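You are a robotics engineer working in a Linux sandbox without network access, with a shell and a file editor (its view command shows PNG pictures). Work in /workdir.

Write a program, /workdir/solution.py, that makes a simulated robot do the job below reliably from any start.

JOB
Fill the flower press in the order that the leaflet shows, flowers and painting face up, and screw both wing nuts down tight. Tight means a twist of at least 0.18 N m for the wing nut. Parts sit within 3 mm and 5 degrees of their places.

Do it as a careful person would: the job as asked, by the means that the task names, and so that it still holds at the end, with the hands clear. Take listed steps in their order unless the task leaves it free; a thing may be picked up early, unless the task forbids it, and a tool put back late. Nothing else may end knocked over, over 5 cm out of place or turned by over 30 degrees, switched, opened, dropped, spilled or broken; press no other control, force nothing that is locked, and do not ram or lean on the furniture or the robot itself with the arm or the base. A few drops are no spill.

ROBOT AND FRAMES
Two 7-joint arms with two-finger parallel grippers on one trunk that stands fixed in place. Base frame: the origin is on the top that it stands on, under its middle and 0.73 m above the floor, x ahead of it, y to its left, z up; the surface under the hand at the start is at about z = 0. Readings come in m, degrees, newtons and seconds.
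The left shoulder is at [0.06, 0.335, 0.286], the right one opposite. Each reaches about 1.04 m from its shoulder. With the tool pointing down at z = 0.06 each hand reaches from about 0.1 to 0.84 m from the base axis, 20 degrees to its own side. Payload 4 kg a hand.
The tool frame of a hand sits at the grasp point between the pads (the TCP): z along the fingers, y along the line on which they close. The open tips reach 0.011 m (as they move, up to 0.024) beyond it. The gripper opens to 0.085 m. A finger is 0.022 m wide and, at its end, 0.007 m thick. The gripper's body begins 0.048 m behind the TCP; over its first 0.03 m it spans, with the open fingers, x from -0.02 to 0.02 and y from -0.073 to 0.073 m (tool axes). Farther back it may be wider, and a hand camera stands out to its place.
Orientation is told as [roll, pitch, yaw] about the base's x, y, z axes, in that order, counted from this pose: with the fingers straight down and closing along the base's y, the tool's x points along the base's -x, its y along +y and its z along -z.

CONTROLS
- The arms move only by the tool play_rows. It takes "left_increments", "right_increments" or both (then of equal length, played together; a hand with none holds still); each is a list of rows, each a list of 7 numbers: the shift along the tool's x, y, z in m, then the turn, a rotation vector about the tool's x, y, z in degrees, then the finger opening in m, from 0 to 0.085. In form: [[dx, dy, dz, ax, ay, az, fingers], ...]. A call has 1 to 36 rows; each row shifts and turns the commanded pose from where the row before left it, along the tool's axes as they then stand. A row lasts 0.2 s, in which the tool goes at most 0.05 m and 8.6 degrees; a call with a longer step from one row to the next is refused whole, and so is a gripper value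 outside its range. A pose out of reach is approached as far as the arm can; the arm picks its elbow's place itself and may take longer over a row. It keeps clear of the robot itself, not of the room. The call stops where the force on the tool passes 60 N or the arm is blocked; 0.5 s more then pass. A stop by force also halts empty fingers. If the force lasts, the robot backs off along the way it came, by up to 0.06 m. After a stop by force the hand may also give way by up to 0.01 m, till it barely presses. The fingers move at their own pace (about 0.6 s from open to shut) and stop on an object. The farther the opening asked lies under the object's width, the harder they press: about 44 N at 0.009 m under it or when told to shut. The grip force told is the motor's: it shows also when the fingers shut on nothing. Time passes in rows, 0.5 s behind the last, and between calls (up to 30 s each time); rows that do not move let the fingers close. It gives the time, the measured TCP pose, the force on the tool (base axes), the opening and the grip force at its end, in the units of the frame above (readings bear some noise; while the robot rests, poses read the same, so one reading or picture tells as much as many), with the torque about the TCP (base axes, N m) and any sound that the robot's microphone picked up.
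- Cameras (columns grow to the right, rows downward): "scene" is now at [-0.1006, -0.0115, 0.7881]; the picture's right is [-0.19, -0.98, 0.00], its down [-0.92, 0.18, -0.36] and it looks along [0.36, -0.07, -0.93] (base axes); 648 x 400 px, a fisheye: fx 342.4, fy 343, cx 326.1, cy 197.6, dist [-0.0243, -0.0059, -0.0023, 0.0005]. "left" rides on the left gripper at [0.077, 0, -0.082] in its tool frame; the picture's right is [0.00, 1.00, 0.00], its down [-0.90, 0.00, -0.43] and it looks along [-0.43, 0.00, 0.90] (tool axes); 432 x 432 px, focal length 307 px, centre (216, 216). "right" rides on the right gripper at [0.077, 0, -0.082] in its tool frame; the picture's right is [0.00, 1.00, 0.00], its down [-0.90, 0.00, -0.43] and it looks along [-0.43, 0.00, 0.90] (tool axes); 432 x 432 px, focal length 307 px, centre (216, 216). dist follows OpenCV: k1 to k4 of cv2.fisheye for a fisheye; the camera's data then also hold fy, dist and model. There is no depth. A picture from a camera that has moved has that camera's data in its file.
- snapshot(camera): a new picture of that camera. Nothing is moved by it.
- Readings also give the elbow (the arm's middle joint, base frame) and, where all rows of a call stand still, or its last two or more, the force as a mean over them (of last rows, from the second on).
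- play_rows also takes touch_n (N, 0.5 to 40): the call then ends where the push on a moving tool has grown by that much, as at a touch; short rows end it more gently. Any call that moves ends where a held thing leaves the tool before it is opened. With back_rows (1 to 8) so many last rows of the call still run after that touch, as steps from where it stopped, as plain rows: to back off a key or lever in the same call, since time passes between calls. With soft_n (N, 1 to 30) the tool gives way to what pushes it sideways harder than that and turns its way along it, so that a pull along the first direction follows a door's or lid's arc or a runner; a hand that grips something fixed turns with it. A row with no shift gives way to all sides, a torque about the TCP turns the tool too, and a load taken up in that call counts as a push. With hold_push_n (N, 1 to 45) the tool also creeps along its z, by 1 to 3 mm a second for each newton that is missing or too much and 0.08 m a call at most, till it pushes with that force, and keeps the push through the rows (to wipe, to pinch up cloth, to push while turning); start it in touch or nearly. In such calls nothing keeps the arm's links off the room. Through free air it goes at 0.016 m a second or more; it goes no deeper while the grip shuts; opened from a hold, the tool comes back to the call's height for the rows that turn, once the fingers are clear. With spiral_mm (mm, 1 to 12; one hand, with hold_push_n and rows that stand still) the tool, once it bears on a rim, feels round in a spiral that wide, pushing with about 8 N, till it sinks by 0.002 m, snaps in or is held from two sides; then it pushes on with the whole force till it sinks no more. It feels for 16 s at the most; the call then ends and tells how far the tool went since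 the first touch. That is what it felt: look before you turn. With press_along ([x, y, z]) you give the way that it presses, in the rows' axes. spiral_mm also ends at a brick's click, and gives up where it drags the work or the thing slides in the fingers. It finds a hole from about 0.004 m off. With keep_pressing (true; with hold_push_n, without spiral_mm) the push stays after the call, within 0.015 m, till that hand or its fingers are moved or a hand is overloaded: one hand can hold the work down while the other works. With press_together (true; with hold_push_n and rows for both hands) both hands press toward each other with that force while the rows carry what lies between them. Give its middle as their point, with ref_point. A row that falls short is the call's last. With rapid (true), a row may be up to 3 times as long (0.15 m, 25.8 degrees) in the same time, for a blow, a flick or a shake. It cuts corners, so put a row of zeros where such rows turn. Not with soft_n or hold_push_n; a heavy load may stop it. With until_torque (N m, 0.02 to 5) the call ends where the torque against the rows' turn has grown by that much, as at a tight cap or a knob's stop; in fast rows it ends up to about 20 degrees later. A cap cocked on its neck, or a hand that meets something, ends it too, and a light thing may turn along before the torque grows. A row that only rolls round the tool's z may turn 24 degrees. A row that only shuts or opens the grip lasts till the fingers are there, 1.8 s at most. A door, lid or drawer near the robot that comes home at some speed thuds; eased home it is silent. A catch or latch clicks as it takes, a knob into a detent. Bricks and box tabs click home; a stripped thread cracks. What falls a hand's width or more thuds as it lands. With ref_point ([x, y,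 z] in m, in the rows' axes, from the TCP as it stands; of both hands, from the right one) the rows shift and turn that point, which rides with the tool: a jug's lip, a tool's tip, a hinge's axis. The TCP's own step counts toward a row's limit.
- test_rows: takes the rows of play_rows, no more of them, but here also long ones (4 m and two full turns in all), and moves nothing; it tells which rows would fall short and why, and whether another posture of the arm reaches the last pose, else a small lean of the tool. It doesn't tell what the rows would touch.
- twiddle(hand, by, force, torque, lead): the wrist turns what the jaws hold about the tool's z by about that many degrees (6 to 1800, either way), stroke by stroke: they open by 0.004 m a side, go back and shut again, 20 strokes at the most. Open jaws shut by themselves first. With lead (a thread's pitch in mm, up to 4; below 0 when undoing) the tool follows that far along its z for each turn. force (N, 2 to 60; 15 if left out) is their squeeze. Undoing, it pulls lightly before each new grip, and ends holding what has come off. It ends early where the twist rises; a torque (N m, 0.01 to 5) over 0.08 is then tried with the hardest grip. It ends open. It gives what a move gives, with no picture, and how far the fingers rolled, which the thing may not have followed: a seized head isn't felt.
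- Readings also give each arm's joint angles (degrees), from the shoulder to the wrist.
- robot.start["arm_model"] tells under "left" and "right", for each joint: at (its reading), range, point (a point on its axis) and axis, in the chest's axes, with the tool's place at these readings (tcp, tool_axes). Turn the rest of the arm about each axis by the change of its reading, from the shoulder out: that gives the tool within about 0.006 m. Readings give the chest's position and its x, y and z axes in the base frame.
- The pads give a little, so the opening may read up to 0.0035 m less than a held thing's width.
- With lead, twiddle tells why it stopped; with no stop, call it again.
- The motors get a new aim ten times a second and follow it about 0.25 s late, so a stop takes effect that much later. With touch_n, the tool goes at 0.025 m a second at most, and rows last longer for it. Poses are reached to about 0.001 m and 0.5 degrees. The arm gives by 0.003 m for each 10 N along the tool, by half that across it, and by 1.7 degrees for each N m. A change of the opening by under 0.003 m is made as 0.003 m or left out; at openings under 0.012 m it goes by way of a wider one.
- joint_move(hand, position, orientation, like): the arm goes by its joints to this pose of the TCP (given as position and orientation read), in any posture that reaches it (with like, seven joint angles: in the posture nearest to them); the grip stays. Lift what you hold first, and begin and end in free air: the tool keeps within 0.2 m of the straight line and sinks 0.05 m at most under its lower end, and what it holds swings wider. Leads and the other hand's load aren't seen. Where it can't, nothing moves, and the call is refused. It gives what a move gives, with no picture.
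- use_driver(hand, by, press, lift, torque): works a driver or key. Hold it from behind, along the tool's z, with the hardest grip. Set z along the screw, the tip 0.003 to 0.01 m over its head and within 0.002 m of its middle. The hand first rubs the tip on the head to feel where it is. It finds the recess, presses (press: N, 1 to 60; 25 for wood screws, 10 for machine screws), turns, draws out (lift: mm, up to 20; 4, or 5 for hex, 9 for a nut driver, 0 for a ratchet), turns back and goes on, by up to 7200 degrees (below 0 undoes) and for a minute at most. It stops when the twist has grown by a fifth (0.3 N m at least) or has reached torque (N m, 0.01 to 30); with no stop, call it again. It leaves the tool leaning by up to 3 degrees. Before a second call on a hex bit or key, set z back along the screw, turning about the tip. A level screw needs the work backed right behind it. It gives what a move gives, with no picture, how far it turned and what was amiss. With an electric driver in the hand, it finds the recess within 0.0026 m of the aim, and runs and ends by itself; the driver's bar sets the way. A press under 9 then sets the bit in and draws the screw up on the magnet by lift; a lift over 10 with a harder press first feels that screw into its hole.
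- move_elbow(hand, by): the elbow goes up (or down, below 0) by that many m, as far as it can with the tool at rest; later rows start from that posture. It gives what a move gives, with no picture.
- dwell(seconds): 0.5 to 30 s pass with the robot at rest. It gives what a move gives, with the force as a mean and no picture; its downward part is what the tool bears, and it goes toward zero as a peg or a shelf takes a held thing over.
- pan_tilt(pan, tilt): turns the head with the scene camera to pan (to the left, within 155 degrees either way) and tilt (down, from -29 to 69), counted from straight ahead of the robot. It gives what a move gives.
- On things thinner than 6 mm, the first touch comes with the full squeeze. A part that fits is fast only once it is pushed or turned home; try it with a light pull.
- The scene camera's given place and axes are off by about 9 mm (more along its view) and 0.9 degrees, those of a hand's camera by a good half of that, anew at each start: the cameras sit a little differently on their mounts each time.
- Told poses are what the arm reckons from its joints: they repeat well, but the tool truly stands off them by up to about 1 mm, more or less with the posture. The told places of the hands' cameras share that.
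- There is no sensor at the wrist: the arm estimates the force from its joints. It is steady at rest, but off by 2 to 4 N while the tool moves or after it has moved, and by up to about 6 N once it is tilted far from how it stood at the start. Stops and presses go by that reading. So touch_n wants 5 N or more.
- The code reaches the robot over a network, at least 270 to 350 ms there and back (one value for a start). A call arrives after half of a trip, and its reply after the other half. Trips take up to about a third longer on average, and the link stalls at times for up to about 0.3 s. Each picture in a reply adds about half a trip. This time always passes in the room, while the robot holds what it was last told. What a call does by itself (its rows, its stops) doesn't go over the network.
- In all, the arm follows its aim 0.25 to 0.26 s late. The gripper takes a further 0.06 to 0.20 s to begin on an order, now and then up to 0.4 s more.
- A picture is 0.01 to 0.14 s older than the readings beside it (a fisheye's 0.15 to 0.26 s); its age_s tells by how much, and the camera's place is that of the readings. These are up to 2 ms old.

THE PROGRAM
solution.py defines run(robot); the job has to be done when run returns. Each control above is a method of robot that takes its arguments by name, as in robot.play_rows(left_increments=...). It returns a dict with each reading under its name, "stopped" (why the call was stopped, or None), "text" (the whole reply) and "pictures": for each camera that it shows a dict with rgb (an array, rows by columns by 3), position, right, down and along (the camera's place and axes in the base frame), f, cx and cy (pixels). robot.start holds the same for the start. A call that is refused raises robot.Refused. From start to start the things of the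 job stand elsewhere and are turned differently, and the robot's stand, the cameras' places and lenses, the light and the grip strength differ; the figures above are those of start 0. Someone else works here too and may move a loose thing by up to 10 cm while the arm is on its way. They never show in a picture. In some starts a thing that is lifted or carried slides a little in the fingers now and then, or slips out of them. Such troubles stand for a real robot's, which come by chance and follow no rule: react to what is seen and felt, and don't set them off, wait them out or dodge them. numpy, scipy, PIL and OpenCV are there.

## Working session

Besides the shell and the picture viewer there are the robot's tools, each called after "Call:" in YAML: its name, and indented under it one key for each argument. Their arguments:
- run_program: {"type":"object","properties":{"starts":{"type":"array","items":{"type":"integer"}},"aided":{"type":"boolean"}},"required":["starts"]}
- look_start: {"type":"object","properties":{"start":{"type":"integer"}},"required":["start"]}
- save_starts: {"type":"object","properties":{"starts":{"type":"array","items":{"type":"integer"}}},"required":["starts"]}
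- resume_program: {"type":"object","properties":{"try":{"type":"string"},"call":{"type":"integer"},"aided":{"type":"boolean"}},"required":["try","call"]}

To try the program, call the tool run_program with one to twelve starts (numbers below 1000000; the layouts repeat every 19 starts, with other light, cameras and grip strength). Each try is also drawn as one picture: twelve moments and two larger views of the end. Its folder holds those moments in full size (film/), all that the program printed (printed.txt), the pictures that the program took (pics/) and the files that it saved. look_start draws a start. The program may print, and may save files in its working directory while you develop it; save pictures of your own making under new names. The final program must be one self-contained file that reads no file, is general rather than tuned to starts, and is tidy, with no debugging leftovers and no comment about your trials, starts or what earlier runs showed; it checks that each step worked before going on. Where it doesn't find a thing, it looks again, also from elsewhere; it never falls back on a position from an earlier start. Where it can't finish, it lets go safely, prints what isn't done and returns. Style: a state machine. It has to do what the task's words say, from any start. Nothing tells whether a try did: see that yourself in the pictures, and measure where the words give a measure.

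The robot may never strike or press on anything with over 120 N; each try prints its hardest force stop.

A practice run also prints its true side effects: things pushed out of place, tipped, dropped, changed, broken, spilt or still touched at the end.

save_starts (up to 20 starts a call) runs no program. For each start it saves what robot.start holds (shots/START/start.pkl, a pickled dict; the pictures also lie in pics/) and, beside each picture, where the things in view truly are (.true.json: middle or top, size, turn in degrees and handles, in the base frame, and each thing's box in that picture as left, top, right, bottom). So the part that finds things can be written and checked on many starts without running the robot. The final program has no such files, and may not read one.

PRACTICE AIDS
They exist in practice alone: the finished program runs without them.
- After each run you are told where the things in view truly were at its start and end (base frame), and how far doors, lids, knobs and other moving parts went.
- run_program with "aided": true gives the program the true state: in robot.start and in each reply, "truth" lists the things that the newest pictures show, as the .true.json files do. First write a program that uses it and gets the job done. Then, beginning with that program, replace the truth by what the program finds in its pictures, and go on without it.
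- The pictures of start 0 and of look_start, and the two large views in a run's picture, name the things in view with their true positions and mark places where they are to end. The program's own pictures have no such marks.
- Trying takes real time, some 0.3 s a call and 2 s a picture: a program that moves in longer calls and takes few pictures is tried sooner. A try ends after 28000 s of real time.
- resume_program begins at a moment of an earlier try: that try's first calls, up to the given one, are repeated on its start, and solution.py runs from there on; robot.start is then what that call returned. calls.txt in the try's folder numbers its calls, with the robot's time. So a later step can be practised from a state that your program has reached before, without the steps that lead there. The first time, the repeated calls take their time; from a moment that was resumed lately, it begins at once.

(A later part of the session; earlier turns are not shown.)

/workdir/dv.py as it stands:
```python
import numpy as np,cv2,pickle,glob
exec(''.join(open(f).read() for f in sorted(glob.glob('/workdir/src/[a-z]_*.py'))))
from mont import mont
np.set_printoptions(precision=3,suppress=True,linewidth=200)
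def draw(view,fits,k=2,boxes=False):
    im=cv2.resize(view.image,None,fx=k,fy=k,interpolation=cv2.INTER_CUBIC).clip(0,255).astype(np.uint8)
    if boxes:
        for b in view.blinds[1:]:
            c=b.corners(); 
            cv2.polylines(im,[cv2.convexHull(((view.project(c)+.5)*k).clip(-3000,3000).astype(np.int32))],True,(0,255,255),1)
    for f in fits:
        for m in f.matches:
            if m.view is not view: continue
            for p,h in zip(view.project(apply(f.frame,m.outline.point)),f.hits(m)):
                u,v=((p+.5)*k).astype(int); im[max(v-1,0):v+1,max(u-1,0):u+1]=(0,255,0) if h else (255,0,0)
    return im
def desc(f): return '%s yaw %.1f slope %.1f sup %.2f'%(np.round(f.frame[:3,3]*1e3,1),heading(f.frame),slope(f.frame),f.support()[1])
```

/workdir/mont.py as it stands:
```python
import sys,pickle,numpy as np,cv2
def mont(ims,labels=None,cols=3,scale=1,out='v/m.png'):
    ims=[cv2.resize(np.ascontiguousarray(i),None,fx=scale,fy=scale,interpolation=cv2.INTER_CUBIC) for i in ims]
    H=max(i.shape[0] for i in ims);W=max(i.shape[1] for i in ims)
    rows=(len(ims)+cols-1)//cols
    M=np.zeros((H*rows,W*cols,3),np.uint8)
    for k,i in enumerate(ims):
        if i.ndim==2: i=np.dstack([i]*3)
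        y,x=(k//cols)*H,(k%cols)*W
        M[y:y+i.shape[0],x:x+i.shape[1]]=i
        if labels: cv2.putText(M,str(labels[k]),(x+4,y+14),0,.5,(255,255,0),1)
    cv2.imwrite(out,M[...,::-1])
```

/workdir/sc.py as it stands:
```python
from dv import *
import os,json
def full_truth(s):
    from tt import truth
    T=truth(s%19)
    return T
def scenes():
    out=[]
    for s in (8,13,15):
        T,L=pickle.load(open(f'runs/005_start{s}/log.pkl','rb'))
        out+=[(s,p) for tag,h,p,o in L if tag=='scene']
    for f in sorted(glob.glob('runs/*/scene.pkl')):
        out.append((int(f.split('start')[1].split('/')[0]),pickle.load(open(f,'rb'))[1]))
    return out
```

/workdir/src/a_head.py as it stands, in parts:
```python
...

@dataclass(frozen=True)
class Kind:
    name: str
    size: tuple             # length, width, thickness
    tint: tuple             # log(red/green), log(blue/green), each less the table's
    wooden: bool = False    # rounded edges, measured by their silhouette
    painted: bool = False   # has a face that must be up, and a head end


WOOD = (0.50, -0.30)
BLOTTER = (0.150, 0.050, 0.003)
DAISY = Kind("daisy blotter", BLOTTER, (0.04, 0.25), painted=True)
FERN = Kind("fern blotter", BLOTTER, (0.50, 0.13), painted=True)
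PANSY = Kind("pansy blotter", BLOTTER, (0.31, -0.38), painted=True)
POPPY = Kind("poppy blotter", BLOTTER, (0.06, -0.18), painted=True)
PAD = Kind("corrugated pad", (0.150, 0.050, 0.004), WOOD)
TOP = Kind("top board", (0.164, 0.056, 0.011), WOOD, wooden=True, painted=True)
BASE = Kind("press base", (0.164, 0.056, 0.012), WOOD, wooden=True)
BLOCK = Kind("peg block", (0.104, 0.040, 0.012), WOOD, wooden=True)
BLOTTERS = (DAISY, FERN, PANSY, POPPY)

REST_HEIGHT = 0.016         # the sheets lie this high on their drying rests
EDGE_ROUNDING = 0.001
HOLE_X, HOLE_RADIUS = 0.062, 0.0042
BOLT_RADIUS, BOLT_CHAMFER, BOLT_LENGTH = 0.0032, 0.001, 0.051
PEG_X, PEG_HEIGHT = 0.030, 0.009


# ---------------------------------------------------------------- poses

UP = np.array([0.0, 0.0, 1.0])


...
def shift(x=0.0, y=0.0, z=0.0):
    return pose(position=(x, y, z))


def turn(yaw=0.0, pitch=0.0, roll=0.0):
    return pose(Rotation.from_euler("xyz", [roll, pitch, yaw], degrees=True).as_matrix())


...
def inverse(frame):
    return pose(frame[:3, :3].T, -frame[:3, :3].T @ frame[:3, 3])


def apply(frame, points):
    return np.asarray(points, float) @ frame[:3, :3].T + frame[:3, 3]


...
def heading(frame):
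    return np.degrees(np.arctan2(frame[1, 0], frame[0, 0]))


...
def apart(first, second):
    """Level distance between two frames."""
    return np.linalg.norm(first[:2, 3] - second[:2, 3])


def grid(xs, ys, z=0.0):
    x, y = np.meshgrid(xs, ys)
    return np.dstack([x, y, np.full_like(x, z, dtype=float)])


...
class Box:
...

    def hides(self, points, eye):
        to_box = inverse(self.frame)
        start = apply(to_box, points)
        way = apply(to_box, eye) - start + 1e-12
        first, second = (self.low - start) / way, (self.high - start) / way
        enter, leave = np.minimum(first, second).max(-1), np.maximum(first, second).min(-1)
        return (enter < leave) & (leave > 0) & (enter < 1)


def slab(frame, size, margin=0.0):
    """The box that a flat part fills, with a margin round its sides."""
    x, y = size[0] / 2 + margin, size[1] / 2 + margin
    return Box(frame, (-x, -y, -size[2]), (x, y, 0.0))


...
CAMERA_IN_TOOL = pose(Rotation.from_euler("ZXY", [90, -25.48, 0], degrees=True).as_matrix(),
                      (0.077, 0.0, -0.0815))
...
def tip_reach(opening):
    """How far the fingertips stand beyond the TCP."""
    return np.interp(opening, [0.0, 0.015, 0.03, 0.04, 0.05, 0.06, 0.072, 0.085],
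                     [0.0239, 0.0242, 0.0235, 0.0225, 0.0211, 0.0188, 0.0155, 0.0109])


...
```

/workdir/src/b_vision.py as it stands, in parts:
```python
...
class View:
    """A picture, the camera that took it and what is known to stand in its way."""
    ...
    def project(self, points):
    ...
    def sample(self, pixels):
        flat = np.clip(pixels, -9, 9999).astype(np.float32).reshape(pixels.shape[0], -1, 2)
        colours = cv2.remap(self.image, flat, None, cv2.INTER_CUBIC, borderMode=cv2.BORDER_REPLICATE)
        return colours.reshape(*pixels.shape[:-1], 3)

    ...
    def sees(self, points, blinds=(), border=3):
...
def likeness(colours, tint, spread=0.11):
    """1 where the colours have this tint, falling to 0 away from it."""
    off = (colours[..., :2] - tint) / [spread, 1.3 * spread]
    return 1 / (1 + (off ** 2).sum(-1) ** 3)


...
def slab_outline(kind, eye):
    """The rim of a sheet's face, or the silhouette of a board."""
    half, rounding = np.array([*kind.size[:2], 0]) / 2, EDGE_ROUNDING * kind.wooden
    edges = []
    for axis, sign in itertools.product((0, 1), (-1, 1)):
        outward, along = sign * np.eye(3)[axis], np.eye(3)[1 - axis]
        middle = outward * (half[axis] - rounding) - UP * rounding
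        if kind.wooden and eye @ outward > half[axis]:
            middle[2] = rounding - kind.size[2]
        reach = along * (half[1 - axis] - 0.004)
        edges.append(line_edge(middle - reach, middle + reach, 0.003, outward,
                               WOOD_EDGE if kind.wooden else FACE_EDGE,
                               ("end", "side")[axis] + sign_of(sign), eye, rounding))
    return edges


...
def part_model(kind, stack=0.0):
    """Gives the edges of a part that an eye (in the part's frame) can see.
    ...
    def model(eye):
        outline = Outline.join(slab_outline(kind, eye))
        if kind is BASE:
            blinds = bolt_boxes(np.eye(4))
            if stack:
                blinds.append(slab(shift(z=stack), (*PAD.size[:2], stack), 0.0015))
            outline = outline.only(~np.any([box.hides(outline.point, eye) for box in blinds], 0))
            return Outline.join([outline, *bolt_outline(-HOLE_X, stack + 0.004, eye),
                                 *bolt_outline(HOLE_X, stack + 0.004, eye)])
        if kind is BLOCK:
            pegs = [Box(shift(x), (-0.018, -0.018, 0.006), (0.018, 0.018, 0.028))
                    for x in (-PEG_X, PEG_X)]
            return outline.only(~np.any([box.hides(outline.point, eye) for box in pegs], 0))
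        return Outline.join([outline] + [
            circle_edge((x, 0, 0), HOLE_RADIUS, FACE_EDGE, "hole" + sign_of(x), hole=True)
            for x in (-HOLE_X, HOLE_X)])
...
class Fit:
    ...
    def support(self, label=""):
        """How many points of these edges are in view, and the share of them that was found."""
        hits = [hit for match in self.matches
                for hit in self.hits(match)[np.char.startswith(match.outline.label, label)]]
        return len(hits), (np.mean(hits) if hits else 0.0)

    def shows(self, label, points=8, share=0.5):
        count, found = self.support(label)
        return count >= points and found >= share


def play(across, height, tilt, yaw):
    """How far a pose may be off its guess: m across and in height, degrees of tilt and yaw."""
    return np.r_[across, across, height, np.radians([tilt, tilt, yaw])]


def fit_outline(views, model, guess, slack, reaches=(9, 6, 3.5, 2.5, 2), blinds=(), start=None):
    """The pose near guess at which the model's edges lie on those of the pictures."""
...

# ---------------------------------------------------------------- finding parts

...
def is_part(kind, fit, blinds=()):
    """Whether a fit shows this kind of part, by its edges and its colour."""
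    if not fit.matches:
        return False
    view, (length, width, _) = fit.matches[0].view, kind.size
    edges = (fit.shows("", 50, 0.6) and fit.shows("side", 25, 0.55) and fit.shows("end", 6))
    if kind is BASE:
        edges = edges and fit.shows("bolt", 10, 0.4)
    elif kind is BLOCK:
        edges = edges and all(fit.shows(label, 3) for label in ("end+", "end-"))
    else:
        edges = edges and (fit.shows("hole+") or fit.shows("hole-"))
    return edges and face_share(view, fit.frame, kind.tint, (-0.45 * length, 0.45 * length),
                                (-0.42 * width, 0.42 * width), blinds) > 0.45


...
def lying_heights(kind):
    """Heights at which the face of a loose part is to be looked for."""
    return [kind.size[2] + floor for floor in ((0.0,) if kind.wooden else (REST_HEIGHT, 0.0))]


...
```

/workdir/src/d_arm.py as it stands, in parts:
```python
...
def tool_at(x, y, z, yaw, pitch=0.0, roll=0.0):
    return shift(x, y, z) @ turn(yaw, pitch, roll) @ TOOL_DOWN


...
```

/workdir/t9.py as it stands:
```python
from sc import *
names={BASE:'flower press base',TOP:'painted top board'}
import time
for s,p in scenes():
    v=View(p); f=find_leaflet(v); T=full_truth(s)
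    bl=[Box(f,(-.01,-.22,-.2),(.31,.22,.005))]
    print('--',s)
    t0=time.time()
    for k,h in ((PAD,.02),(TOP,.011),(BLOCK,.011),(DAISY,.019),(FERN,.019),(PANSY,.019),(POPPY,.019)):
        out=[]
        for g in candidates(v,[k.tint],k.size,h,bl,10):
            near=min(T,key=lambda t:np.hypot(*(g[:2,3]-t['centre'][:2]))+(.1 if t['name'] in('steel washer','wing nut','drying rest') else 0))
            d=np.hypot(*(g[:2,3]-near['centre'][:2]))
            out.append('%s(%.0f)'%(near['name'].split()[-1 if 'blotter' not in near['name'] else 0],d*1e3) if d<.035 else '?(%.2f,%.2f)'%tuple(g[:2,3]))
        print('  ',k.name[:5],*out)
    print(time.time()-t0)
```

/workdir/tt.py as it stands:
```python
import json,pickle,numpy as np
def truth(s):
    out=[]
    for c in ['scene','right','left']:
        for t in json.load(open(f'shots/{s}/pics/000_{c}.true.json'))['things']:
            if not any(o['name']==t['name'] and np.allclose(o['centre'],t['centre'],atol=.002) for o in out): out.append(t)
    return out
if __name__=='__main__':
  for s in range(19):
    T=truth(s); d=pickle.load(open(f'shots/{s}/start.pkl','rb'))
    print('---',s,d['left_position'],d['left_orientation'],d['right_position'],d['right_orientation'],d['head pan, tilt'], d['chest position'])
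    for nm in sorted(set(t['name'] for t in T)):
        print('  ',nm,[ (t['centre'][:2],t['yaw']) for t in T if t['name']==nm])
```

```bash
cd /workdir && sed -i '/read_order.shares=shares/d' src/c_leaflet.py && python3 - <<'E'
import re
p='src/b_vision.py'; s=open(p).read()
i=s.index('# ---------------------------------------------------------------- finding parts')
s=s[:i].rstrip('\n')+'\n'
s=s.replace('''            pegs = [Box(shift(x), (-0.018, -0.018, 0.006), (0.018, 0.018, 0.028))
                    for x in (-PEG_X, PEG_X)]
''','''            pegs = [Box(shift(x), low, high) for x in (-PEG_X, PEG_X)
                    for low, high in (((-0.011, -0.011, 0.008), (0.011, 0.011, 0.014)),
                                      ((-0.017, -0.004, 0.014), (0.017, 0.004, 0.028)))]
''')
s=s.replace('''    half, rounding = np.array([*kind.size[:2], 0]) / 2, EDGE_ROUNDING * kind.wooden
''','''    half, rounding = np.array([*kind.size[:2], 0]) / 2, kind.rounding
''').replace('''            middle[2] = rounding - kind.size[2]
''','''            middle[2] = rounding + kind.feet - kind.size[2]
''')
open(p,'w').write(s)
p='src/a_head.py'; s=open(p).read()
i=s.index('@dataclass(frozen=True)'); j=s.index('# ---------------------------------------------------------------- poses')
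s=s[:i]+'''@dataclass(frozen=True)
class Kind:
    name: str
    size: tuple             # length, width, height of the face
    tint: tuple             # log(red/green), log(blue/green), each less the table's
    mark: tuple = ()        # x and y span of a patch that has more paint than its opposite
    wooden: bool = False    # measured by its silhouette
    rounding: float = 0.0   # of its edges
    feet: float = 0.0       # how far the silhouette ends above the table


WOOD = (0.50, -0.30)
BLOTTER = (0.150, 0.050, 0.003)
BLOOM = ((0.018, 0.036), (-0.012, 0.012))
DAISY = Kind("daisy blotter", BLOTTER, (0.04, 0.25), BLOOM)
FERN = Kind("fern blotter", BLOTTER, (0.50, 0.13), ((-0.045, -0.025), (-0.014, 0.014)))
PANSY = Kind("pansy blotter", BLOTTER, (0.31, -0.38), BLOOM)
POPPY = Kind("poppy blotter", BLOTTER, (0.06, -0.18), BLOOM)
PAD = Kind("corrugated pad", (0.150, 0.050, 0.004), WOOD)
TOP = Kind("top board", (0.1645, 0.0568, 0.011), WOOD, ((-0.035, 0.035), (-0.0215, -0.0185)),
           wooden=True, rounding=0.0004, feet=0.002)
BASE = Kind("press base", (0.1644, 0.0565, 0.016), WOOD, wooden=True, rounding=0.001, feet=0.0035)
BLOCK = Kind("peg block", (0.1044, 0.0403, 0.011), WOOD, wooden=True, rounding=0.001)
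BLOTTERS = (DAISY, FERN, PANSY, POPPY)

REST_HEIGHT = 0.016         # the sheets lie this high on their drying rests
HOLE_X, HOLE_RADIUS = 0.062, 0.0042
BOLT_RADIUS, BOLT_CHAMFER, BOLT_LENGTH = 0.003, 0.001, 0.051
PEG_X, PEG_HEIGHT = 0.030, 0.010


'''+s[j:]
open(p,'w').write(s)
E
cat > src/c_find.py <<'E'


# ---------------------------------------------------------------- finding parts

WORK_AREA = ((0.02, 0.62), (-0.82, 0.92))
CELL = 0.0025


def patch_scores(layers, size):
    """How well a patch of this size stands out on all four sides, at each cell.

    The layers are likeness, likeness weighted by brightness, and being in view.
    """
    length, width = (2 * int(round(side / CELL / 2 - 0.7)) + 1 for side in size[:2])
    mean = lambda window: cv2.blur(layers, window, borderType=cv2.BORDER_CONSTANT)
    inside = mean((length, width))
    in_view = np.maximum(inside[..., 2], 1e-3)
    level = np.maximum(inside[..., 1], 1e-3) / in_view
    contrasts = []
    for strip, away, axis in ((mean((length, 2)), width // 2 + 3, 0), (mean((2, width)), length // 2 + 3, 1)):
        for outside in (np.roll(strip, -away, axis), np.roll(strip, away - 1, axis)):
            contrast = 1 - outside[..., 1] / np.maximum(outside[..., 2], 1e-3) / level
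            contrasts.append(np.where(outside[..., 2] > 0.3, contrast, 0.3))
    contrast = (np.min(contrasts, 0) + np.mean(contrasts, 0)) / 2
    return inside[..., 0] / np.sqrt(in_view) * contrast * (in_view > 0.55)


def candidates(view, kind, height, blinds=()):
    """Level poses at which a patch of this kind's tint and size stands out, best first."""
    points = grid(*(np.arange(*span, CELL) for span in WORK_AREA), height)
    seen = view.sees(points, blinds)
    colours = view.colours(points)
    member = likeness(colours, kind.tint) * seen
    rows, columns = np.nonzero(cv2.blur(member, (9, 9)) > 0.5)
    if not len(rows):
        return []
    layers = np.dstack([member, member * np.exp(2 * colours[..., 2]), seen]).astype(np.float32)
    middle = np.array([columns.min() + columns.max(), rows.min() + rows.max()]) / 2
    side = int(np.hypot(np.ptp(columns), np.ptp(rows))) + 50
    found = []
    for yaw in range(0, 180, 5):
        axes = turn(yaw)[:2, :2]
        to_grid = np.c_[axes, middle - axes @ [side / 2, side / 2]]
        score = patch_scores(cv2.warpAffine(layers, to_grid, (side, side),
                                            flags=cv2.INTER_LINEAR | cv2.WARP_INVERSE_MAP), kind.size)
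        for row, column in np.argwhere((score > 0.25) & (score == cv2.dilate(score, np.ones((15, 15))))):
            x, y = points[0, 0, :2] + CELL * (to_grid @ [column, row, 1])
            found.append((score[row, column], x, y, yaw))
    best = []
    for score, x, y, yaw in sorted(found, reverse=True):
        if not any(slab(other, kind.size, 0.012).covers((x, y)) for other in best):
            best.append(shift(x, y, height) @ turn(yaw)); candidates.sc[x,y]=score
    return best
candidates.sc={}


def painted_share(view, frame, kind, xs, ys, blinds=()):
    """The share of a patch of the face that lacks the kind's tint; nan where it is out of view."""
    points = apply(frame, grid(np.linspace(*xs, 24), np.linspace(*ys, 12)))
    seen = view.sees(points, blinds)
    if seen.mean() < 0.4:
        return np.nan
    return 1 - likeness(view.colours(points), kind.tint, 0.15)[seen].mean()


def head_first(view, frame, kind):
    """The frame with x towards the head of the picture on the face, or None if none shows."""
    ways = (frame, frame @ turn(180))
    shares = [painted_share(view, way, kind, *kind.mark) for way in ways]
    head_first.last=shares
    return ways[int(np.argmax(shares))] if abs(shares[0] - shares[1]) > 0.12 else None


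def is_part(kind, fit, blinds=()):
    """Whether a fit shows this kind of part, by its edges and its colour."""
    if not (fit.shows("", 50, 0.7) and fit.shows("side", 25, 0.6) and fit.shows("end", 6, 0.6)):
        return False
    details = {BASE: ("bolt+", "bolt-"), BLOCK: ("end+", "end-")}.get(kind, ("hole+", "hole-"))
    in_view = [label for label in details if fit.support(label)[0] >= 6]
    if not in_view or not all(fit.shows(label, 6, 0.45) for label in in_view):
        return False
    length, width = 0.45 * kind.size[0], 0.42 * kind.size[1]
    painted = painted_share(fit.matches[0].view, fit.frame, kind, (-length, length), (-width, width), blinds)
    return (0.08 < painted < 0.55) if kind is TOP else painted < (0.12 if kind is PAD else 0.5)


def lying_heights(kind):
    """Heights at which the face of a loose part is to be looked for."""
    return [kind.size[2] + floor for floor in ((0.0,) if kind.wooden else (REST_HEIGHT, 0.0))]


def measure_part(view, kind, guess, blinds=()):
    """The pose of a loose part that lies near guess, level if that fits, or None."""
    for slack in (play(0.01, 0.004, 0.3, 5), play(0.015, 0.015, 10, 6)):
        fit = fit_outline([view], part_model(kind), guess, slack, blinds=blinds)
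        if is_part(kind, fit, blinds) and -0.004 < fit.frame[2, 3] - kind.size[2] < 0.07:
            measure_part.last=fit
            return fit.frame
    return None


def spot_parts(view, kind, blinds=()):
    """Poses of all loose parts of this kind in the view."""
    frames = []
    for height in lying_heights(kind):
        for guess in candidates(view, kind, height, blinds):
            if all(apart(guess, other) > 0.03 for other in frames):
                frame = measure_part(view, kind, guess, blinds)
                if frame is not None and all(apart(frame, other) > 0.03 for other in frames):
                    frames.append(frame)
    return frames
E
python3 - <<'E'
p='/workdir/src/a_head.py'; s=open(p).read()
s=s.replace('''    def hides(self, points, eye):''','''    def covers(self, place):
        """Whether this x, y lies within the box, seen from above."""
        local = apply(inverse(self.frame), [*place[:2], self.frame[2, 3]])[:2]
        return bool(np.all((local > self.low[:2]) & (local < self.high[:2])))

    def hides(self, points, eye):''')
open(p,'w').write(s)
E
sed -i 's/candidates(v,\[k.tint\],k.size,h,bl,10)/candidates(v,k,h,bl)/; s/(%.0f).%(near/(%.0f,%.2f)'"'"'%(near/; s/,d\*1e3) if/,d*1e3,candidates.sc[g[0,3],g[1,3]]) if/' t9.py && python3 t9.py
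```

```text
-- 8
   corru pad(26,0.91) pad(23,0.88) pad(26,0.87) pad(24,0.87) base(25,0.49) ?(0.45,-0.26) ?(0.40,0.22) ?(0.40,-0.09) ?(0.42,0.03) ?(0.34,-0.77)
   top b base(22,0.88) pad(17,0.74) pad(17,0.73) pad(20,0.72) pad(17,0.72) board(24,0.62) ?(0.46,-0.25) block(15,0.33) ?(0.38,-0.80) ?(0.26,-0.29)
   peg b block(27,0.80) block(22,0.70) poppy(29,0.45) ?(0.41,0.00) ?(0.27,-0.48) ?(0.41,-0.09) base(21,0.38) ?(0.27,-0.40) ?(0.35,-0.79) pad(11,0.36) ?(0.28,-0.33) fern(25,0.35) daisy(31,0.33) ?(0.23,-0.01)
   daisy daisy(22,0.57)
   fern  fern(23,0.63)
   pansy pansy(21,0.68)
   poppy ?(0.20,0.29) ?(0.33,0.27)
6.563086271286011
-- 13
   corru pad(8,0.91) pad(11,0.86) pad(9,0.84) pad(9,0.83) base(13,0.51) block(19,0.47) block(26,0.40) ?(0.35,-0.80) board(34,0.30) ?(0.31,-0.27) ?(0.26,-0.36) ?(0.18,-0.14)
   top b base(11,0.87) pad(15,0.77) pad(13,0.76) pad(18,0.74) pad(15,0.73) board(10,0.58) block(12,0.36) block(22,0.31)
   peg b block(9,0.83) block(16,0.68) board(17,0.42) ?(0.39,-0.80) ?(0.14,-0.15) base(28,0.38) daisy(30,0.38) pad(24,0.38) pad(22,0.37) pad(27,0.36) pad(22,0.34) pansy(27,0.29) poppy(34,0.28)
   daisy daisy(14,0.67)
   fern  fern(19,0.71)
   pansy pansy(12,0.75)
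   poppy ?(0.26,0.25) ?(0.38,0.21)
6.072613954544067
-- 15
   corru pad(11,0.90) pad(10,0.86) pad(11,0.85) pad(12,0.84) base(16,0.48) block(25,0.48) block(26,0.42) ?(0.40,-0.71) board(21,0.30) ?(0.25,-0.36) ?(0.46,0.07) ?(0.21,-0.20)
   top b base(12,0.91) pad(12,0.78) pad(13,0.76) pad(11,0.76) pad(15,0.75) board(15,0.59) block(10,0.37) block(34,0.33) ?(0.35,-0.70) ?(0.41,-0.76)
   peg b block(12,0.79) block(14,0.67) ?(0.40,-0.72) ?(0.38,-0.02) poppy(27,0.39) base(33,0.38) pad(10,0.38) pad(10,0.38) pad(12,0.37) ?(0.28,-0.23) ?(0.48,0.06) fern(23,0.33) ?(0.27,0.01) daisy(34,0.27)
   daisy daisy(14,0.49)
   fern  fern(21,0.36)
   pansy pansy(14,0.66)
   poppy ?(0.17,0.35) ?(0.29,0.42)
6.183427333831787
-- 19
   corru pad(11,0.88) pad(6,0.84) pad(8,0.84) pad(12,0.71) base(21,0.57) washer(29,0.45) block(29,0.43) ?(0.40,-0.79) ?(0.39,-0.06) ?(0.24,-0.40) ?(0.41,0.05)
   top b base(11,0.90) pad(5,0.78) pad(6,0.76) pad(8,0.75) board(17,0.60) pad(4,0.59) nut(15,0.34) block(28,0.33) ?(0.38,-0.80)
   peg b washer(20,0.79) block(19,0.73) pad(22,0.50) ?(0.38,-0.80) ?(0.40,-0.06) ?(0.40,0.03) ?(0.21,0.22) base(34,0.37) pad(17,0.36) pad(23,0.36) pad(19,0.35) ?(0.22,0.30) ?(0.27,-0.08)
   daisy daisy(17,0.66)
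   fern  fern(20,0.68)
   pansy pansy(14,0.73)
   poppy poppy(15,0.53) ?(0.30,0.28)
6.130467653274536
-- 20
   corru pad(11,0.87) pad(12,0.85) pad(12,0.80) pad(12,0.79) base(8,0.59) block(28,0.46) nut(8,0.40) board(8,0.36) ?(0.37,-0.49) ?(0.39,-0.54) ?(0.35,-0.54) ?(0.16,-0.10) ?(0.24,-0.04) ?(0.43,0.29)
   top b base(15,0.84) pad(14,0.80) pad(15,0.80) pad(14,0.78) pad(13,0.78) board(13,0.60) block(28,0.35) nut(9,0.31) ?(0.39,-0.55) ?(0.34,-0.49)
   peg b block(12,0.82) nut(16,0.57) base(3,0.42) ?(0.38,-0.49) pad(19,0.38) ?(0.43,0.28) pad(24,0.38) ?(0.46,0.16) pad(20,0.36) pad(34,0.34) ?(0.27,0.53) ?(0.38,-0.58) board(17,0.27) ?(0.29,0.08)
   daisy daisy(21,0.67)
   fern 
   pansy pansy(16,0.59)
   poppy ?(0.29,0.57)
6.454510688781738
-- 21
   corru pad(19,0.89) pad(17,0.88) pad(20,0.83) pad(19,0.80) base(3,0.52) ?(0.45,0.06) block(17,0.41) ?(0.44,0.30) ?(0.37,-0.55) ?(0.44,0.21) ?(0.32,-0.50) ?(0.23,-0.14) ?(0.32,-0.55) ?(0.16,-0.14) ?(0.23,0.02)
   top b base(17,0.91) pad(16,0.80) pad(16,0.79) pad(13,0.79) pad(16,0.77) board(18,0.59) ?(0.36,-0.56) washer(11,0.35) block(9,0.32) ?(0.32,-0.49)
   peg b washer(34,0.78) block(19,0.57) ?(0.37,-0.51) ?(0.45,0.33) ?(0.27,0.20) ?(0.17,-0.18) pad(13,0.37) ?(0.44,0.24) pad(10,0.36) poppy(28,0.35) ?(0.18,-0.02) ?(0.36,-0.60) base(17,0.30)
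   daisy daisy(19,0.48)
   fern 
   pansy pansy(20,0.58)
   poppy poppy(16,0.46)
6.896054267883301
-- 22
   corru pad(8,0.91) pad(9,0.91) pad(9,0.84) pad(5,0.83) base(13,0.62) block(21,0.47) block(9,0.37) ?(0.29,-0.62) ?(0.35,-0.60) ?(0.17,-0.22) ?(0.41,0.12) ?(0.34,0.19) ?(0.22,-0.07)
   top b base(3,0.91) pad(12,0.79) pad(10,0.78) pad(10,0.78) pad(11,0.78) board(3,0.59) ?(0.31,-0.62) block(29,0.36) block(12,0.29) ?(0.22,-0.15)
   peg b block(6,0.81) block(1,0.56) ?(0.35,-0.59) pad(20,0.40) ?(0.41,0.08) base(33,0.39) pad(18,0.38) ?(0.30,-0.65) ?(0.37,0.18) pad(32,0.36) pad(22,0.36) board(31,0.35) poppy(34,0.28) ?(0.33,-0.68)
   daisy daisy(1,0.61)
   fern  fern(19,0.33)
   pansy pansy(1,0.57)
   poppy poppy(7,0.59) ?(0.37,0.53)
9.817251443862915
-- 23
   corru pad(7,0.87) pad(8,0.86) pad(7,0.83) pad(7,0.79) base(15,0.58) block(21,0.46) washer(12,0.42) ?(0.36,0.08) ?(0.34,-0.63) ?(0.39,-0.58) ?(0.45,0.08) ?(0.29,-0.22) ?(0.24,-0.21) ?(0.29,-0.06)
   top b base(4,0.90) pad(11,0.78) pad(9,0.77) pad(11,0.76) pad(9,0.75) board(5,0.58) ?(0.36,-0.62) block(29,0.35) ?(0.30,0.10) nut(12,0.32)
   peg b block(5,0.77) washer(24,0.63) ?(0.38,-0.57) ?(0.26,0.42) ?(0.34,0.12) ?(0.35,-0.65) pad(31,0.37) base(28,0.37) pad(30,0.36) pad(16,0.36) ?(0.43,0.07) pad(29,0.35) ?(0.24,0.11) ?(0.38,-0.68) ?(0.24,0.50)
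   daisy daisy(4,0.57)
   fern  ?(0.26,0.54)
   pansy pansy(3,0.57)
   poppy ?(0.21,0.44) ?(0.34,0.45)
6.955049753189087
-- 24
   corru pad(20,0.91) pad(21,0.87) pad(20,0.87) pad(19,0.85) base(20,0.66) block(28,0.43) ?(0.43,-0.17) ?(0.37,-0.72) ?(0.34,-0.02) ?(0.32,-0.70) board(23,0.27) ?(0.25,-0.35) ?(0.27,-0.19) ?(0.32,-0.20)
   top b base(16,0.82) pad(16,0.75) pad(14,0.72) pad(15,0.72) pad(16,0.72) board(21,0.56) block(23,0.33) nut(21,0.32) ?(0.36,-0.76) ?(0.31,-0.71)
   peg b ?(0.43,-0.17) block(22,0.72) ?(0.37,-0.72) ?(0.27,0.29) board(6,0.39) ?(0.26,-0.39) base(10,0.37) ?(0.30,0.00) pad(7,0.36) ?(0.27,-0.32) ?(0.27,-0.24) ?(0.24,0.37) ?(0.43,0.03) ?(0.30,0.21)
   daisy daisy(17,0.71)
   fern  fern(16,0.68)
   pansy pansy(18,0.72)
   poppy poppy(15,0.59)
6.965099811553955
```

```bash
cd /workdir && cat > t1.py <<'E'
from dv import *
from tt import truth
import time,sys
names={BASE:'flower press base',TOP:'painted top board'}
def test(v,T,out):
        blocks=[dict(centre=(np.array(w['centre'])+min([n['centre'] for n in T if n['name']=='wing nut'],key=lambda c:np.linalg.norm(np.array(c)-w['centre'])))/2,yaw=w['yaw']) for w in T if w['name']=='steel washer']
        for k in (*BLOTTERS,PAD,TOP,BASE,BLOCK):
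            got=spot_parts(v,k); tr=blocks if k is BLOCK else [t for t in T if t['name']==names.get(k,k.name)]
            for f in got:
                e=min([np.hypot(*(f[:2,3]-t['centre'][:2])) for t in tr]+[9])
                hf=head_first(v,f,k) if k.mark else f
                bad=hf is not None and k.mark and e<.015 and abs((heading(hf)-tr[0]['yaw']+180)%360-180)>10
                if e>.015 or hf is None or bad: out.append('%s%s(%.0f,z%.0f%s%s)'%('!!' if e>.015 else '',k.name[:5],e*1e3,f[2,3]*1e3,',nohead%s'%np.round(head_first.last,2) if hf is None else '','BAD' if bad else ''))
                else: out.append('.')
            for t in tr:
                c=apply(shift(*t['centre'][:2],.015)@turn(t['yaw']),grid([-k.size[0]/2,0,k.size[0]/2],[-.025,.025]).reshape(-1,3))
                if v.sees(c).all() and not any(np.hypot(*(f[:2,3]-t['centre'][:2]))<.015 for f in got): out.append('MISS '+k.name)
if sys.argv[1]=='a':
  for s in range(19):
    d=pickle.load(open(f'shots/{s}/start.pkl','rb')); T=truth(s); t0=time.time(); out=[]
    for h in('left','right'): test(View(d['pictures'][h],opening=.085),T,out)
    print(s,'%.1fs'%(time.time()-t0),*out,flush=True)
else:
  M=pickle.load(open('mounts.pkl','rb'))
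  for s in (8,13,15):
    T,LOG=pickle.load(open(f'runs/005_start{s}/log.pkl','rb'))
    for i,(tag,h,p,o) in enumerate(LOG):
        if tag=='scene' or i%2: continue
        out=[];t0=time.time(); test(View(p,M[s,h],o),T,out); print(s,i,tag,'%.1fs'%(time.time()-t0),*out,flush=True)
E
export OMP_NUM_THREADS=1; python3 t1.py a > v/a.txt & python3 t1.py b > v/b.txt; wait; cat v/a.txt v/b.txt
```

```text
0 8.0s . . . .
1 7.1s . !!peg b(182,z47) . .
2 8.6s daisy(6,z19,nohead[ nan 0.92]) fern (6,z18,nohead[0.38 0.33]) . . . . . !!press(178,z24) .
3 5.8s . . . . .
4 5.3s . . . . !!peg b(275,z11)
5 7.0s . MISS peg block . . . . !!peg b(186,z41) MISS peg block MISS peg block
6 6.8s . . .
7 3.5s . !!peg b(146,z11)
8 7.8s . . . . !!corru(242,z18) . .
9 3.3s . .
10 5.5s . . . .
11 5.2s . . . . MISS peg block
12 5.8s . . . . MISS top board .
13 6.4s . . . . . . . !!peg b(139,z11)
14 8.0s . . . . . . . .
15 4.7s . . !!peg b(256,z16) MISS peg block
16 7.8s . . .
17 6.2s fern (7,z14,nohead[0.38  nan]) . . . . .
18 8.0s daisy(4,z12,nohead[0.93  nan]) pansy(4,z17,nohead[0.95  nan]) . . MISS peg block
8 2 survey 2.8s . fern (1,z20,nohead[ nan 0.37]) . .
8 4 cal 3.3s . fern (1,z19,nohead[0.34 0.38]) . . .
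8 6 cal 2.6s . fern (1,z19,nohead[0.32 0.38]) . .
8 8 cal 2.4s . fern (1,z19,nohead[0.32 0.37]) .
8 10 base 2.5s .
8 12 base 2.7s . . .
8 14 base 3.3s .
8 16 top board 2.0s .
8 18 top board 2.3s .
8 20 wing nut 1.8s .
8 22 survey 3.1s .
8 24 survey 5.0s .
8 26 cal 3.1s . . .
8 28 cal 4.0s . . .
8 30 cal 3.0s . .
8 32 base 2.6s .
8 34 base 1.9s .
8 36 base 5.6s . . . .
8 38 top board 2.3s .
13 2 survey 2.8s . fern (0,z19,nohead[0.33 0.39]) . . .
13 4 cal 3.1s . fern (0,z19,nohead[0.33 0.38]) . . .
13 6 cal 2.1s . fern (1,z19,nohead[0.33 0.38]) . .
13 8 cal 1.8s . fern (1,z19,nohead[0.33 0.38]) .
13 10 base 1.4s .
13 12 base 1.5s . .
13 14 base 2.0s .
13 16 top board 1.9s .
13 18 top board 1.6s .
13 20 wing nut 1.8s .
13 22 survey 1.9s
13 24 survey 4.7s daisy(2,z20,nohead[0.92  nan]) . . . . .
13 26 cal 2.8s . . . .
13 28 cal 3.8s . . .
13 30 cal 2.8s . .
13 32 base 2.6s .
13 34 base 2.5s top b(3,z13,nohead[ 0. nan]) .
13 36 base 6.1s . . . . . .
13 38 top board 1.8s .
13 40 wing nut 2.3s .
13 42 wing nut 2.2s . .
15 2 survey 2.8s daisy(2,z18,nohead[0.92  nan]) . poppy(1,z21,nohead[0.99  nan]) .
15 4 cal 2.5s . . . .
15 6 cal 3.2s . fern (0,z19,nohead[0.3  0.38]) . .
15 8 cal 2.6s . . .
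15 10 base 2.7s .
15 12 base 2.4s . .
15 14 base 4.1s . . MISS peg block
15 16 top board 2.3s . MISS peg block
15 18 top board 2.2s . MISS peg block
15 20 wing nut 1.8s pansy(1,z19,nohead[0.96  nan]) .
15 22 survey 2.5s
15 24 survey 4.3s . !!peg b(257,z10) MISS peg block
15 26 cal 2.9s . . . !!peg b(255,z12)
15 28 cal 3.3s . . . .
15 30 cal 2.3s . . .
15 32 base 2.0s . . MISS peg block
15 34 base 1.6s .
15 36 base 4.8s . . . . .
15 38 top board 1.7s . MISS peg block
```

```bash
cd /workdir && cat > t10.py <<'E'
from dv import *
M=pickle.load(open('mounts.pkl','rb'))
T,LOG=pickle.load(open(f'runs/005_start13/log.pkl','rb'))
tag,h,p,o=LOG[4]; v=View(p,M[13,h],o)
ims=[]
for k in BLOTTERS:
    f=spot_parts(v,k)[0]
    if f[0,0]<0: f=f@turn(180)
    ims.append(v.sample(v.project(apply(f,grid(np.arange(-.08,.08,.0004),np.arange(.028,-.028,-.0004))))).clip(0,255).astype(np.uint8))
ims=[np.vstack(ims[:3])]
T,LOG=pickle.load(open(f'runs/005_start15/log.pkl','rb'))
for i in (14,16,18,32,38):
    tag,h,p,o=LOG[i]; v=View(p,M[15,h],o); F=[]
    for g in candidates(v,BLOCK,.011):
        f=fit_outline([v],part_model(BLOCK),g,play(.01,.004,.3,5)); F.append(f); print(i,desc(f),[(l,np.round(f.support(l),2)) for l in('','side','end+','end-')])
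    ims.append(draw(v,F,1))
mont(ims,None,3,1.2)
E
python3 t10.py
```

```text
14 [205.7  42.5  12.2] yaw 158.9 slope 0.0 sup 0.08 [('', array([75.  ,  0.08])), ('side', array([65.  ,  0.08])), ('end+', array([7.  , 0.14])), ('end-', array([3., 0.]))]
14 [384.3 174.4  11.8] yaw 89.8 slope 0.1 sup 0.71 [('', array([48.  ,  0.71])), ('side', array([42.  ,  0.81])), ('end+', array([0., 0.])), ('end-', array([6., 0.]))]
14 [373.8 -38.8   9. ] yaw 159.2 slope 0.0 sup 0.38 [('', array([80.  ,  0.38])), ('side', array([66.  ,  0.42])), ('end+', array([11.,  0.])), ('end-', array([3.  , 0.67]))]
14 [475.6  47.1  13. ] yaw 150.4 slope 0.0 sup 0.35 [('', array([62.  ,  0.35])), ('side', array([46. ,  0.2])), ('end+', array([11.,  1.])), ('end-', array([5. , 0.4]))]
14 [424.4  33.6  16.4] yaw 58.8 slope 0.0 sup 0.74 [('', array([66.  ,  0.74])), ('side', array([49.  ,  0.84])), ('end+', array([6., 1.])), ('end-', array([11.  ,  0.18]))]
14 [612.9 -89.   14.6] yaw 120.6 slope 0.0 sup 0.25 [('', array([71.  ,  0.25])), ('side', array([52.  ,  0.23])), ('end+', array([11.,  0.])), ('end-', array([8.  , 0.75]))]
16 [399.1 -44.3  11.7] yaw 16.8 slope 0.0 sup 0.12 [('', array([59.  ,  0.12])), ('side', array([43.  ,  0.14])), ('end+', array([7.  , 0.14])), ('end-', array([9., 0.]))]
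16 [476.6  48.6  12.5] yaw 160.3 slope 0.0 sup 0.14 [('', array([72.  ,  0.14])), ('side', array([58.  ,  0.12])), ('end+', array([11.  ,  0.27])), ('end-', array([3., 0.]))]
18 [449.2  32.7  11.6] yaw 89.3 slope 0.0 sup 0.11 [('', array([81.  ,  0.11])), ('side', array([66.  ,  0.12])), ('end+', array([4., 0.])), ('end-', array([11.  ,  0.09]))]
18 [380.1 199.5   6.6] yaw 91.0 slope 0.0 sup 0.97 [('', array([66.  ,  0.97])), ('side', array([55.  ,  0.96])), ('end+', array([0., 0.])), ('end-', array([11.,  1.]))]
18 [255.2   6.4  11.6] yaw 137.8 slope 0.0 sup 0.94 [('', array([34.  ,  0.94])), ('side', array([24.  ,  0.92])), ('end+', array([0., 0.])), ('end-', array([10.,  1.]))]
32 [205.8  40.6  10.8] yaw 125.7 slope 0.0 sup 0.07 [('', array([84.  ,  0.07])), ('side', array([66.  ,  0.06])), ('end+', array([11.  ,  0.09])), ('end-', array([7.  , 0.14]))]
32 [373.1 -33.4  13.1] yaw 149.5 slope 0.0 sup 0.30 [('', array([80. ,  0.3])), ('side', array([66.  ,  0.32])), ('end+', array([11.,  0.])), ('end-', array([3., 1.]))]
32 [451.7  21.4  12.7] yaw 59.4 slope 0.0 sup 0.49 [('', array([47.  ,  0.49])), ('side', array([33.  ,  0.58])), ('end+', array([3., 0.])), ('end-', array([11.  ,  0.36]))]
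32 [272.8 -23.1  12. ] yaw 173.1 slope 0.0 sup 0.09 [('', array([80.  ,  0.09])), ('side', array([66.  ,  0.09])), ('end+', array([11.  ,  0.09])), ('end-', array([3., 0.]))]
38 [412.2 -54.1  14.9] yaw 146.1 slope 0.0 sup 0.09 [('', array([81.  ,  0.09])), ('side', array([66.  ,  0.11])), ('end+', array([11.,  0.])), ('end-', array([4., 0.]))]
38 [479.5  47.9  12.2] yaw 149.0 slope 0.0 sup 0.39 [('', array([74.  ,  0.39])), ('side', array([60. ,  0.3])), ('end+', array([11.,  1.])), ('end-', array([3., 0.]))]
38 [418.7 -22.   13.6] yaw 59.5 slope 0.0 sup 0.44 [('', array([62.  ,  0.44])), ('side', array([45.  ,  0.47])), ('end+', array([11.,  0.])), ('end-', array([6., 1.]))]
```

View /workdir/v/m.png

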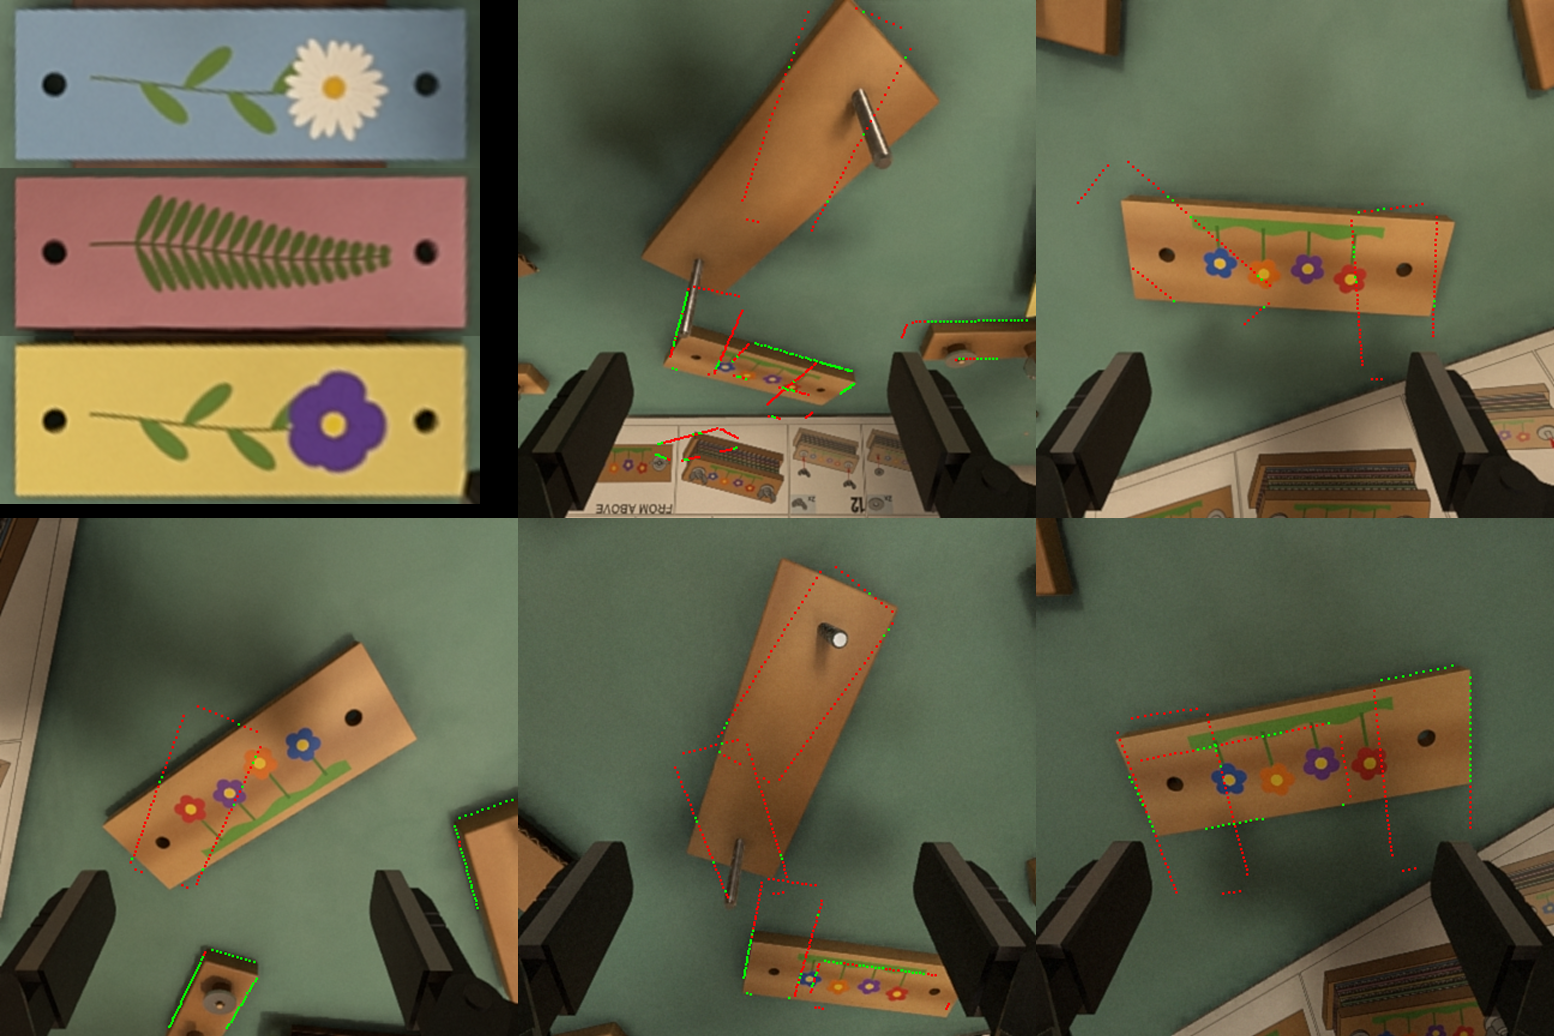

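```bash
cd /workdir && sed -i 's/((-0.045, -0.025), (-0.014, 0.014))/((-0.032, -0.018), (0.008, 0.015))/; s/BLOOM = ((0.018, 0.036), (-0.012, 0.012))/BLOOM = ((0.022, 0.040), (-0.012, 0.012))/' src/a_head.py && cat > t11.py <<'E'
from dv import *
def fake(tool,opening):
    c=tool@CAMERA_IN_TOOL
    return View(dict(rgb=np.zeros((432,432,3)),right=c[:3,0],down=c[:3,1],along=c[:3,2],position=c[:3,3],f=307,cx=216,cy=216),opening=opening,table=np.zeros(3))
base=shift(z=.016)
for kind,stack in ((DAISY,0.),(TOP,.028)):
  for pitch in (0,12,24,30):
    hold=tool_at(0,0,-kind.size[2]+.002,0,pitch)@shift(z=-tip_reach(kind.size[1]))
    res=[]
    for z in (.075,.085,.1):
      for dx in np.arange(-.06,.061,.01):
        for dy in np.arange(.05,.11,.01):
            part=shift(dx,dy,z+kind.size[2]); v=fake(part@hold,kind.size[1])
            o=part_model(BASE,stack)(apply(inverse(base),v.eye)); s=v.sees(apply(base,o.point),[slab(part,kind.size,.002)],border=12)
            n={l:s[o.label==l].mean() if (o.label==l).any() else 0 for l in('bolt+','bolt-','end+','end-','side+','side-')}
            res.append((min(n['bolt+'],n['bolt-'])+.5*np.mean(list(n.values()))+.3*min(n['end+'],n['end-']),z,dx,dy,np.array(list(n.values()))))
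    o=part_model(kind)(apply(inverse(part),v.eye)); s=v.sees(apply(part,o.point))
    print(kind.name,pitch,{l:round(s[o.label==l].mean(),2) for l in sorted(set(o.label))})
    for z in (.075,.085,.1):
        for r in sorted([r for r in res if r[1]==z],key=lambda r:-r[0])[:2]: print('    %.2f z%.3f dx %.2f dy %.2f'%r[:4],r[4].round(1))
E
python3 t11.py | sed 's/np.float64//g; s/np.str_//g'
```

```text
daisy blotter 0 {('end+'): (1.0), ('end-'): (1.0), ('hole+'): (1.0), ('hole-'): (1.0), ('side+'): (0.81), ('side-'): (0.81)}
    0.53 z0.075 dx 0.03 dy 0.08 [0.3 0.4 0.1 0.  0.8 0.6]
    0.48 z0.075 dx -0.06 dy 0.05 [0.2 1.  0.2 0.6 0.  0.3]
    0.77 z0.085 dx 0.03 dy 0.08 [0.5 0.5 0.1 0.  0.9 0.8]
    0.65 z0.085 dx -0.06 dy 0.05 [0.4 1.  0.1 0.5 0.  0.4]
    1.07 z0.100 dx 0.03 dy 0.08 [0.8 0.8 0.6 0.  0.2 1. ]
    0.96 z0.100 dx 0.02 dy 0.09 [0.9 0.6 0.1 0.8 0.9 0.8]
daisy blotter 12 {('end+'): (0.0), ('end-'): (1.0), ('hole+'): (0.54), ('hole-'): (1.0), ('side+'): (0.75), ('side-'): (0.75)}
    0.80 z0.075 dx 0.04 dy 0.08 [0.5 0.7 0.  0.  0.8 0.9]
    0.64 z0.075 dx 0.04 dy 0.09 [0.7 0.4 0.3 0.  0.9 0.5]
    1.03 z0.085 dx 0.04 dy 0.09 [0.8 0.6 0.2 0.9 0.9 0.8]
    0.98 z0.085 dx 0.04 dy 0.08 [0.6 0.8 0.  1.  0.9 1. ]
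    1.33 z0.100 dx 0.04 dy 0.09 [1.  0.9 0.2 1.  0.9 1. ]
    1.19 z0.100 dx 0.04 dy 0.08 [0.8 1.  0.  1.  0.9 1. ]
daisy blotter 24 {('end+'): (0.0), ('end-'): (1.0), ('hole+'): (0.0), ('hole-'): (1.0), ('side+'): (0.65), ('side-'): (0.65)}
    1.21 z0.075 dx 0.06 dy 0.09 [0.9 0.6 0.6 1.  0.9 1. ]
    1.17 z0.075 dx 0.05 dy 0.08 [0.8 0.9 0.  1.  0.8 1. ]
    1.40 z0.085 dx 0.05 dy 0.09 [1.  1.  0.  1.  0.8 1. ]
    1.39 z0.085 dx 0.06 dy 0.09 [1.  0.8 0.5 1.  0.9 1. ]
    1.64 z0.100 dx 0.06 dy 0.10 [1.  1.  0.6 1.  1.  1. ]
    1.59 z0.100 dx 0.05 dy 0.10 [1.  1.  0.5 1.  0.9 1. ]
daisy blotter 30 {('end+'): (0.0), ('end-'): (1.0), ('hole+'): (0.0), ('hole-'): (1.0), ('side+'): (0.62), ('side-'): (0.62)}
    1.31 z0.075 dx 0.06 dy 0.08 [1.  0.9 0.  1.  0.8 1. ]
    1.25 z0.075 dx 0.06 dy 0.09 [0.9 0.9 0.  1.  0.9 1. ]
    1.56 z0.085 dx 0.06 dy 0.09 [1.  1.  0.4 1.  0.8 1. ]
    1.43 z0.085 dx 0.06 dy 0.08 [0.9 1.  0.2 1.  0.8 1. ]
    1.61 z0.100 dx 0.06 dy 0.10 [1.  1.  0.5 1.  0.9 1. ]
    1.54 z0.100 dx 0.06 dy 0.09 [1.  1.  0.4 1.  0.8 1. ]
top board 0 {('end+'): (0.0), ('end-'): (1.0), ('hole+'): (0.79), ('hole-'): (1.0), ('side+'): (0.74), ('side-'): (0.74)}
    0.47 z0.075 dx -0.04 dy 0.05 [0.3 1.  0.  0.4 0.  1. ]
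    0.47 z0.075 dx -0.03 dy 0.05 [0.3 1.  0.  0.4 0.  1. ]
    0.81 z0.085 dx -0.04 dy 0.05 [0.6 1.  0.  0.3 0.  1. ]
    0.75 z0.085 dx -0.05 dy 0.05 [0.5 1.  0.  0.3 0.  1. ]
    1.00 z0.100 dx -0.05 dy 0.05 [0.8 0.8 0.  0.2 0.  1. ]
    1.00 z0.100 dx -0.04 dy 0.05 [0.8 0.8 0.  0.2 0.  1. ]
top board 12 {('end+'): (0.0), ('end-'): (1.0), ('hole+'): (0.0), ('hole-'): (1.0), ('side+'): (0.66), ('side-'): (0.66)}
    0.31 z0.075 dx 0.04 dy 0.08 [0.3 0.3 0.  0.  0.1 0. ]
    0.25 z0.075 dx -0.06 dy 0.08 [0. 1. 0. 1. 0. 1.]
    0.64 z0.085 dx 0.04 dy 0.08 [0.5 0.6 0.  1.  0.1 0. ]
    0.34 z0.085 dx 0.04 dy 0.09 [0.7 0.1 0.  1.  0.9 0. ]
    0.98 z0.100 dx 0.04 dy 0.09 [1.  0.7 0.  1.  0.9 0. ]
    0.67 z0.100 dx 0.04 dy 0.08 [0.5 1.  0.  1.  0.  0. ]
top board 24 {('end+'): (0.0), ('end-'): (1.0), ('hole+'): (0.0), ('hole-'): (1.0), ('side+'): (0.6), ('side-'): (0.6)}
    1.02 z0.075 dx 0.05 dy 0.08 [0.8 0.8 0.  1.  0.  0. ]
    0.79 z0.075 dx 0.05 dy 0.09 [0.6 0.5 0.  1.  0.8 0. ]
    1.32 z0.085 dx 0.05 dy 0.09 [1.  1.  0.  1.  0.8 0. ]
    1.06 z0.085 dx 0.05 dy 0.08 [0.8 1.  0.  1.  0.  0. ]
    1.33 z0.100 dx 0.06 dy 0.10 [1.  1.  0.  1.  0.9 0. ]
    1.32 z0.100 dx 0.06 dy 0.09 [1.  1.  0.  1.  0.9 0. ]
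top board 30 {('end+'): (0.0), ('end-'): (1.0), ('hole+'): (0.0), ('hole-'): (1.0), ('side+'): (0.57), ('side-'): (0.57)}
    1.10 z0.075 dx 0.06 dy 0.08 [1.  0.8 0.  1.  0.8 0. ]
    0.94 z0.075 dx 0.06 dy 0.07 [0.8 0.8 0.  0.  0.1 0. ]
    1.43 z0.085 dx 0.06 dy 0.09 [1.  1.  0.3 1.  0.8 0. ]
    1.30 z0.085 dx 0.06 dy 0.08 [1.  1.  0.1 1.  0.  0. ]
    1.45 z0.100 dx 0.06 dy 0.10 [1.  1.  0.4 1.  0.8 0. ]
    1.39 z0.100 dx 0.06 dy 0.09 [1.  1.  0.2 1.  0.8 0. ]
```

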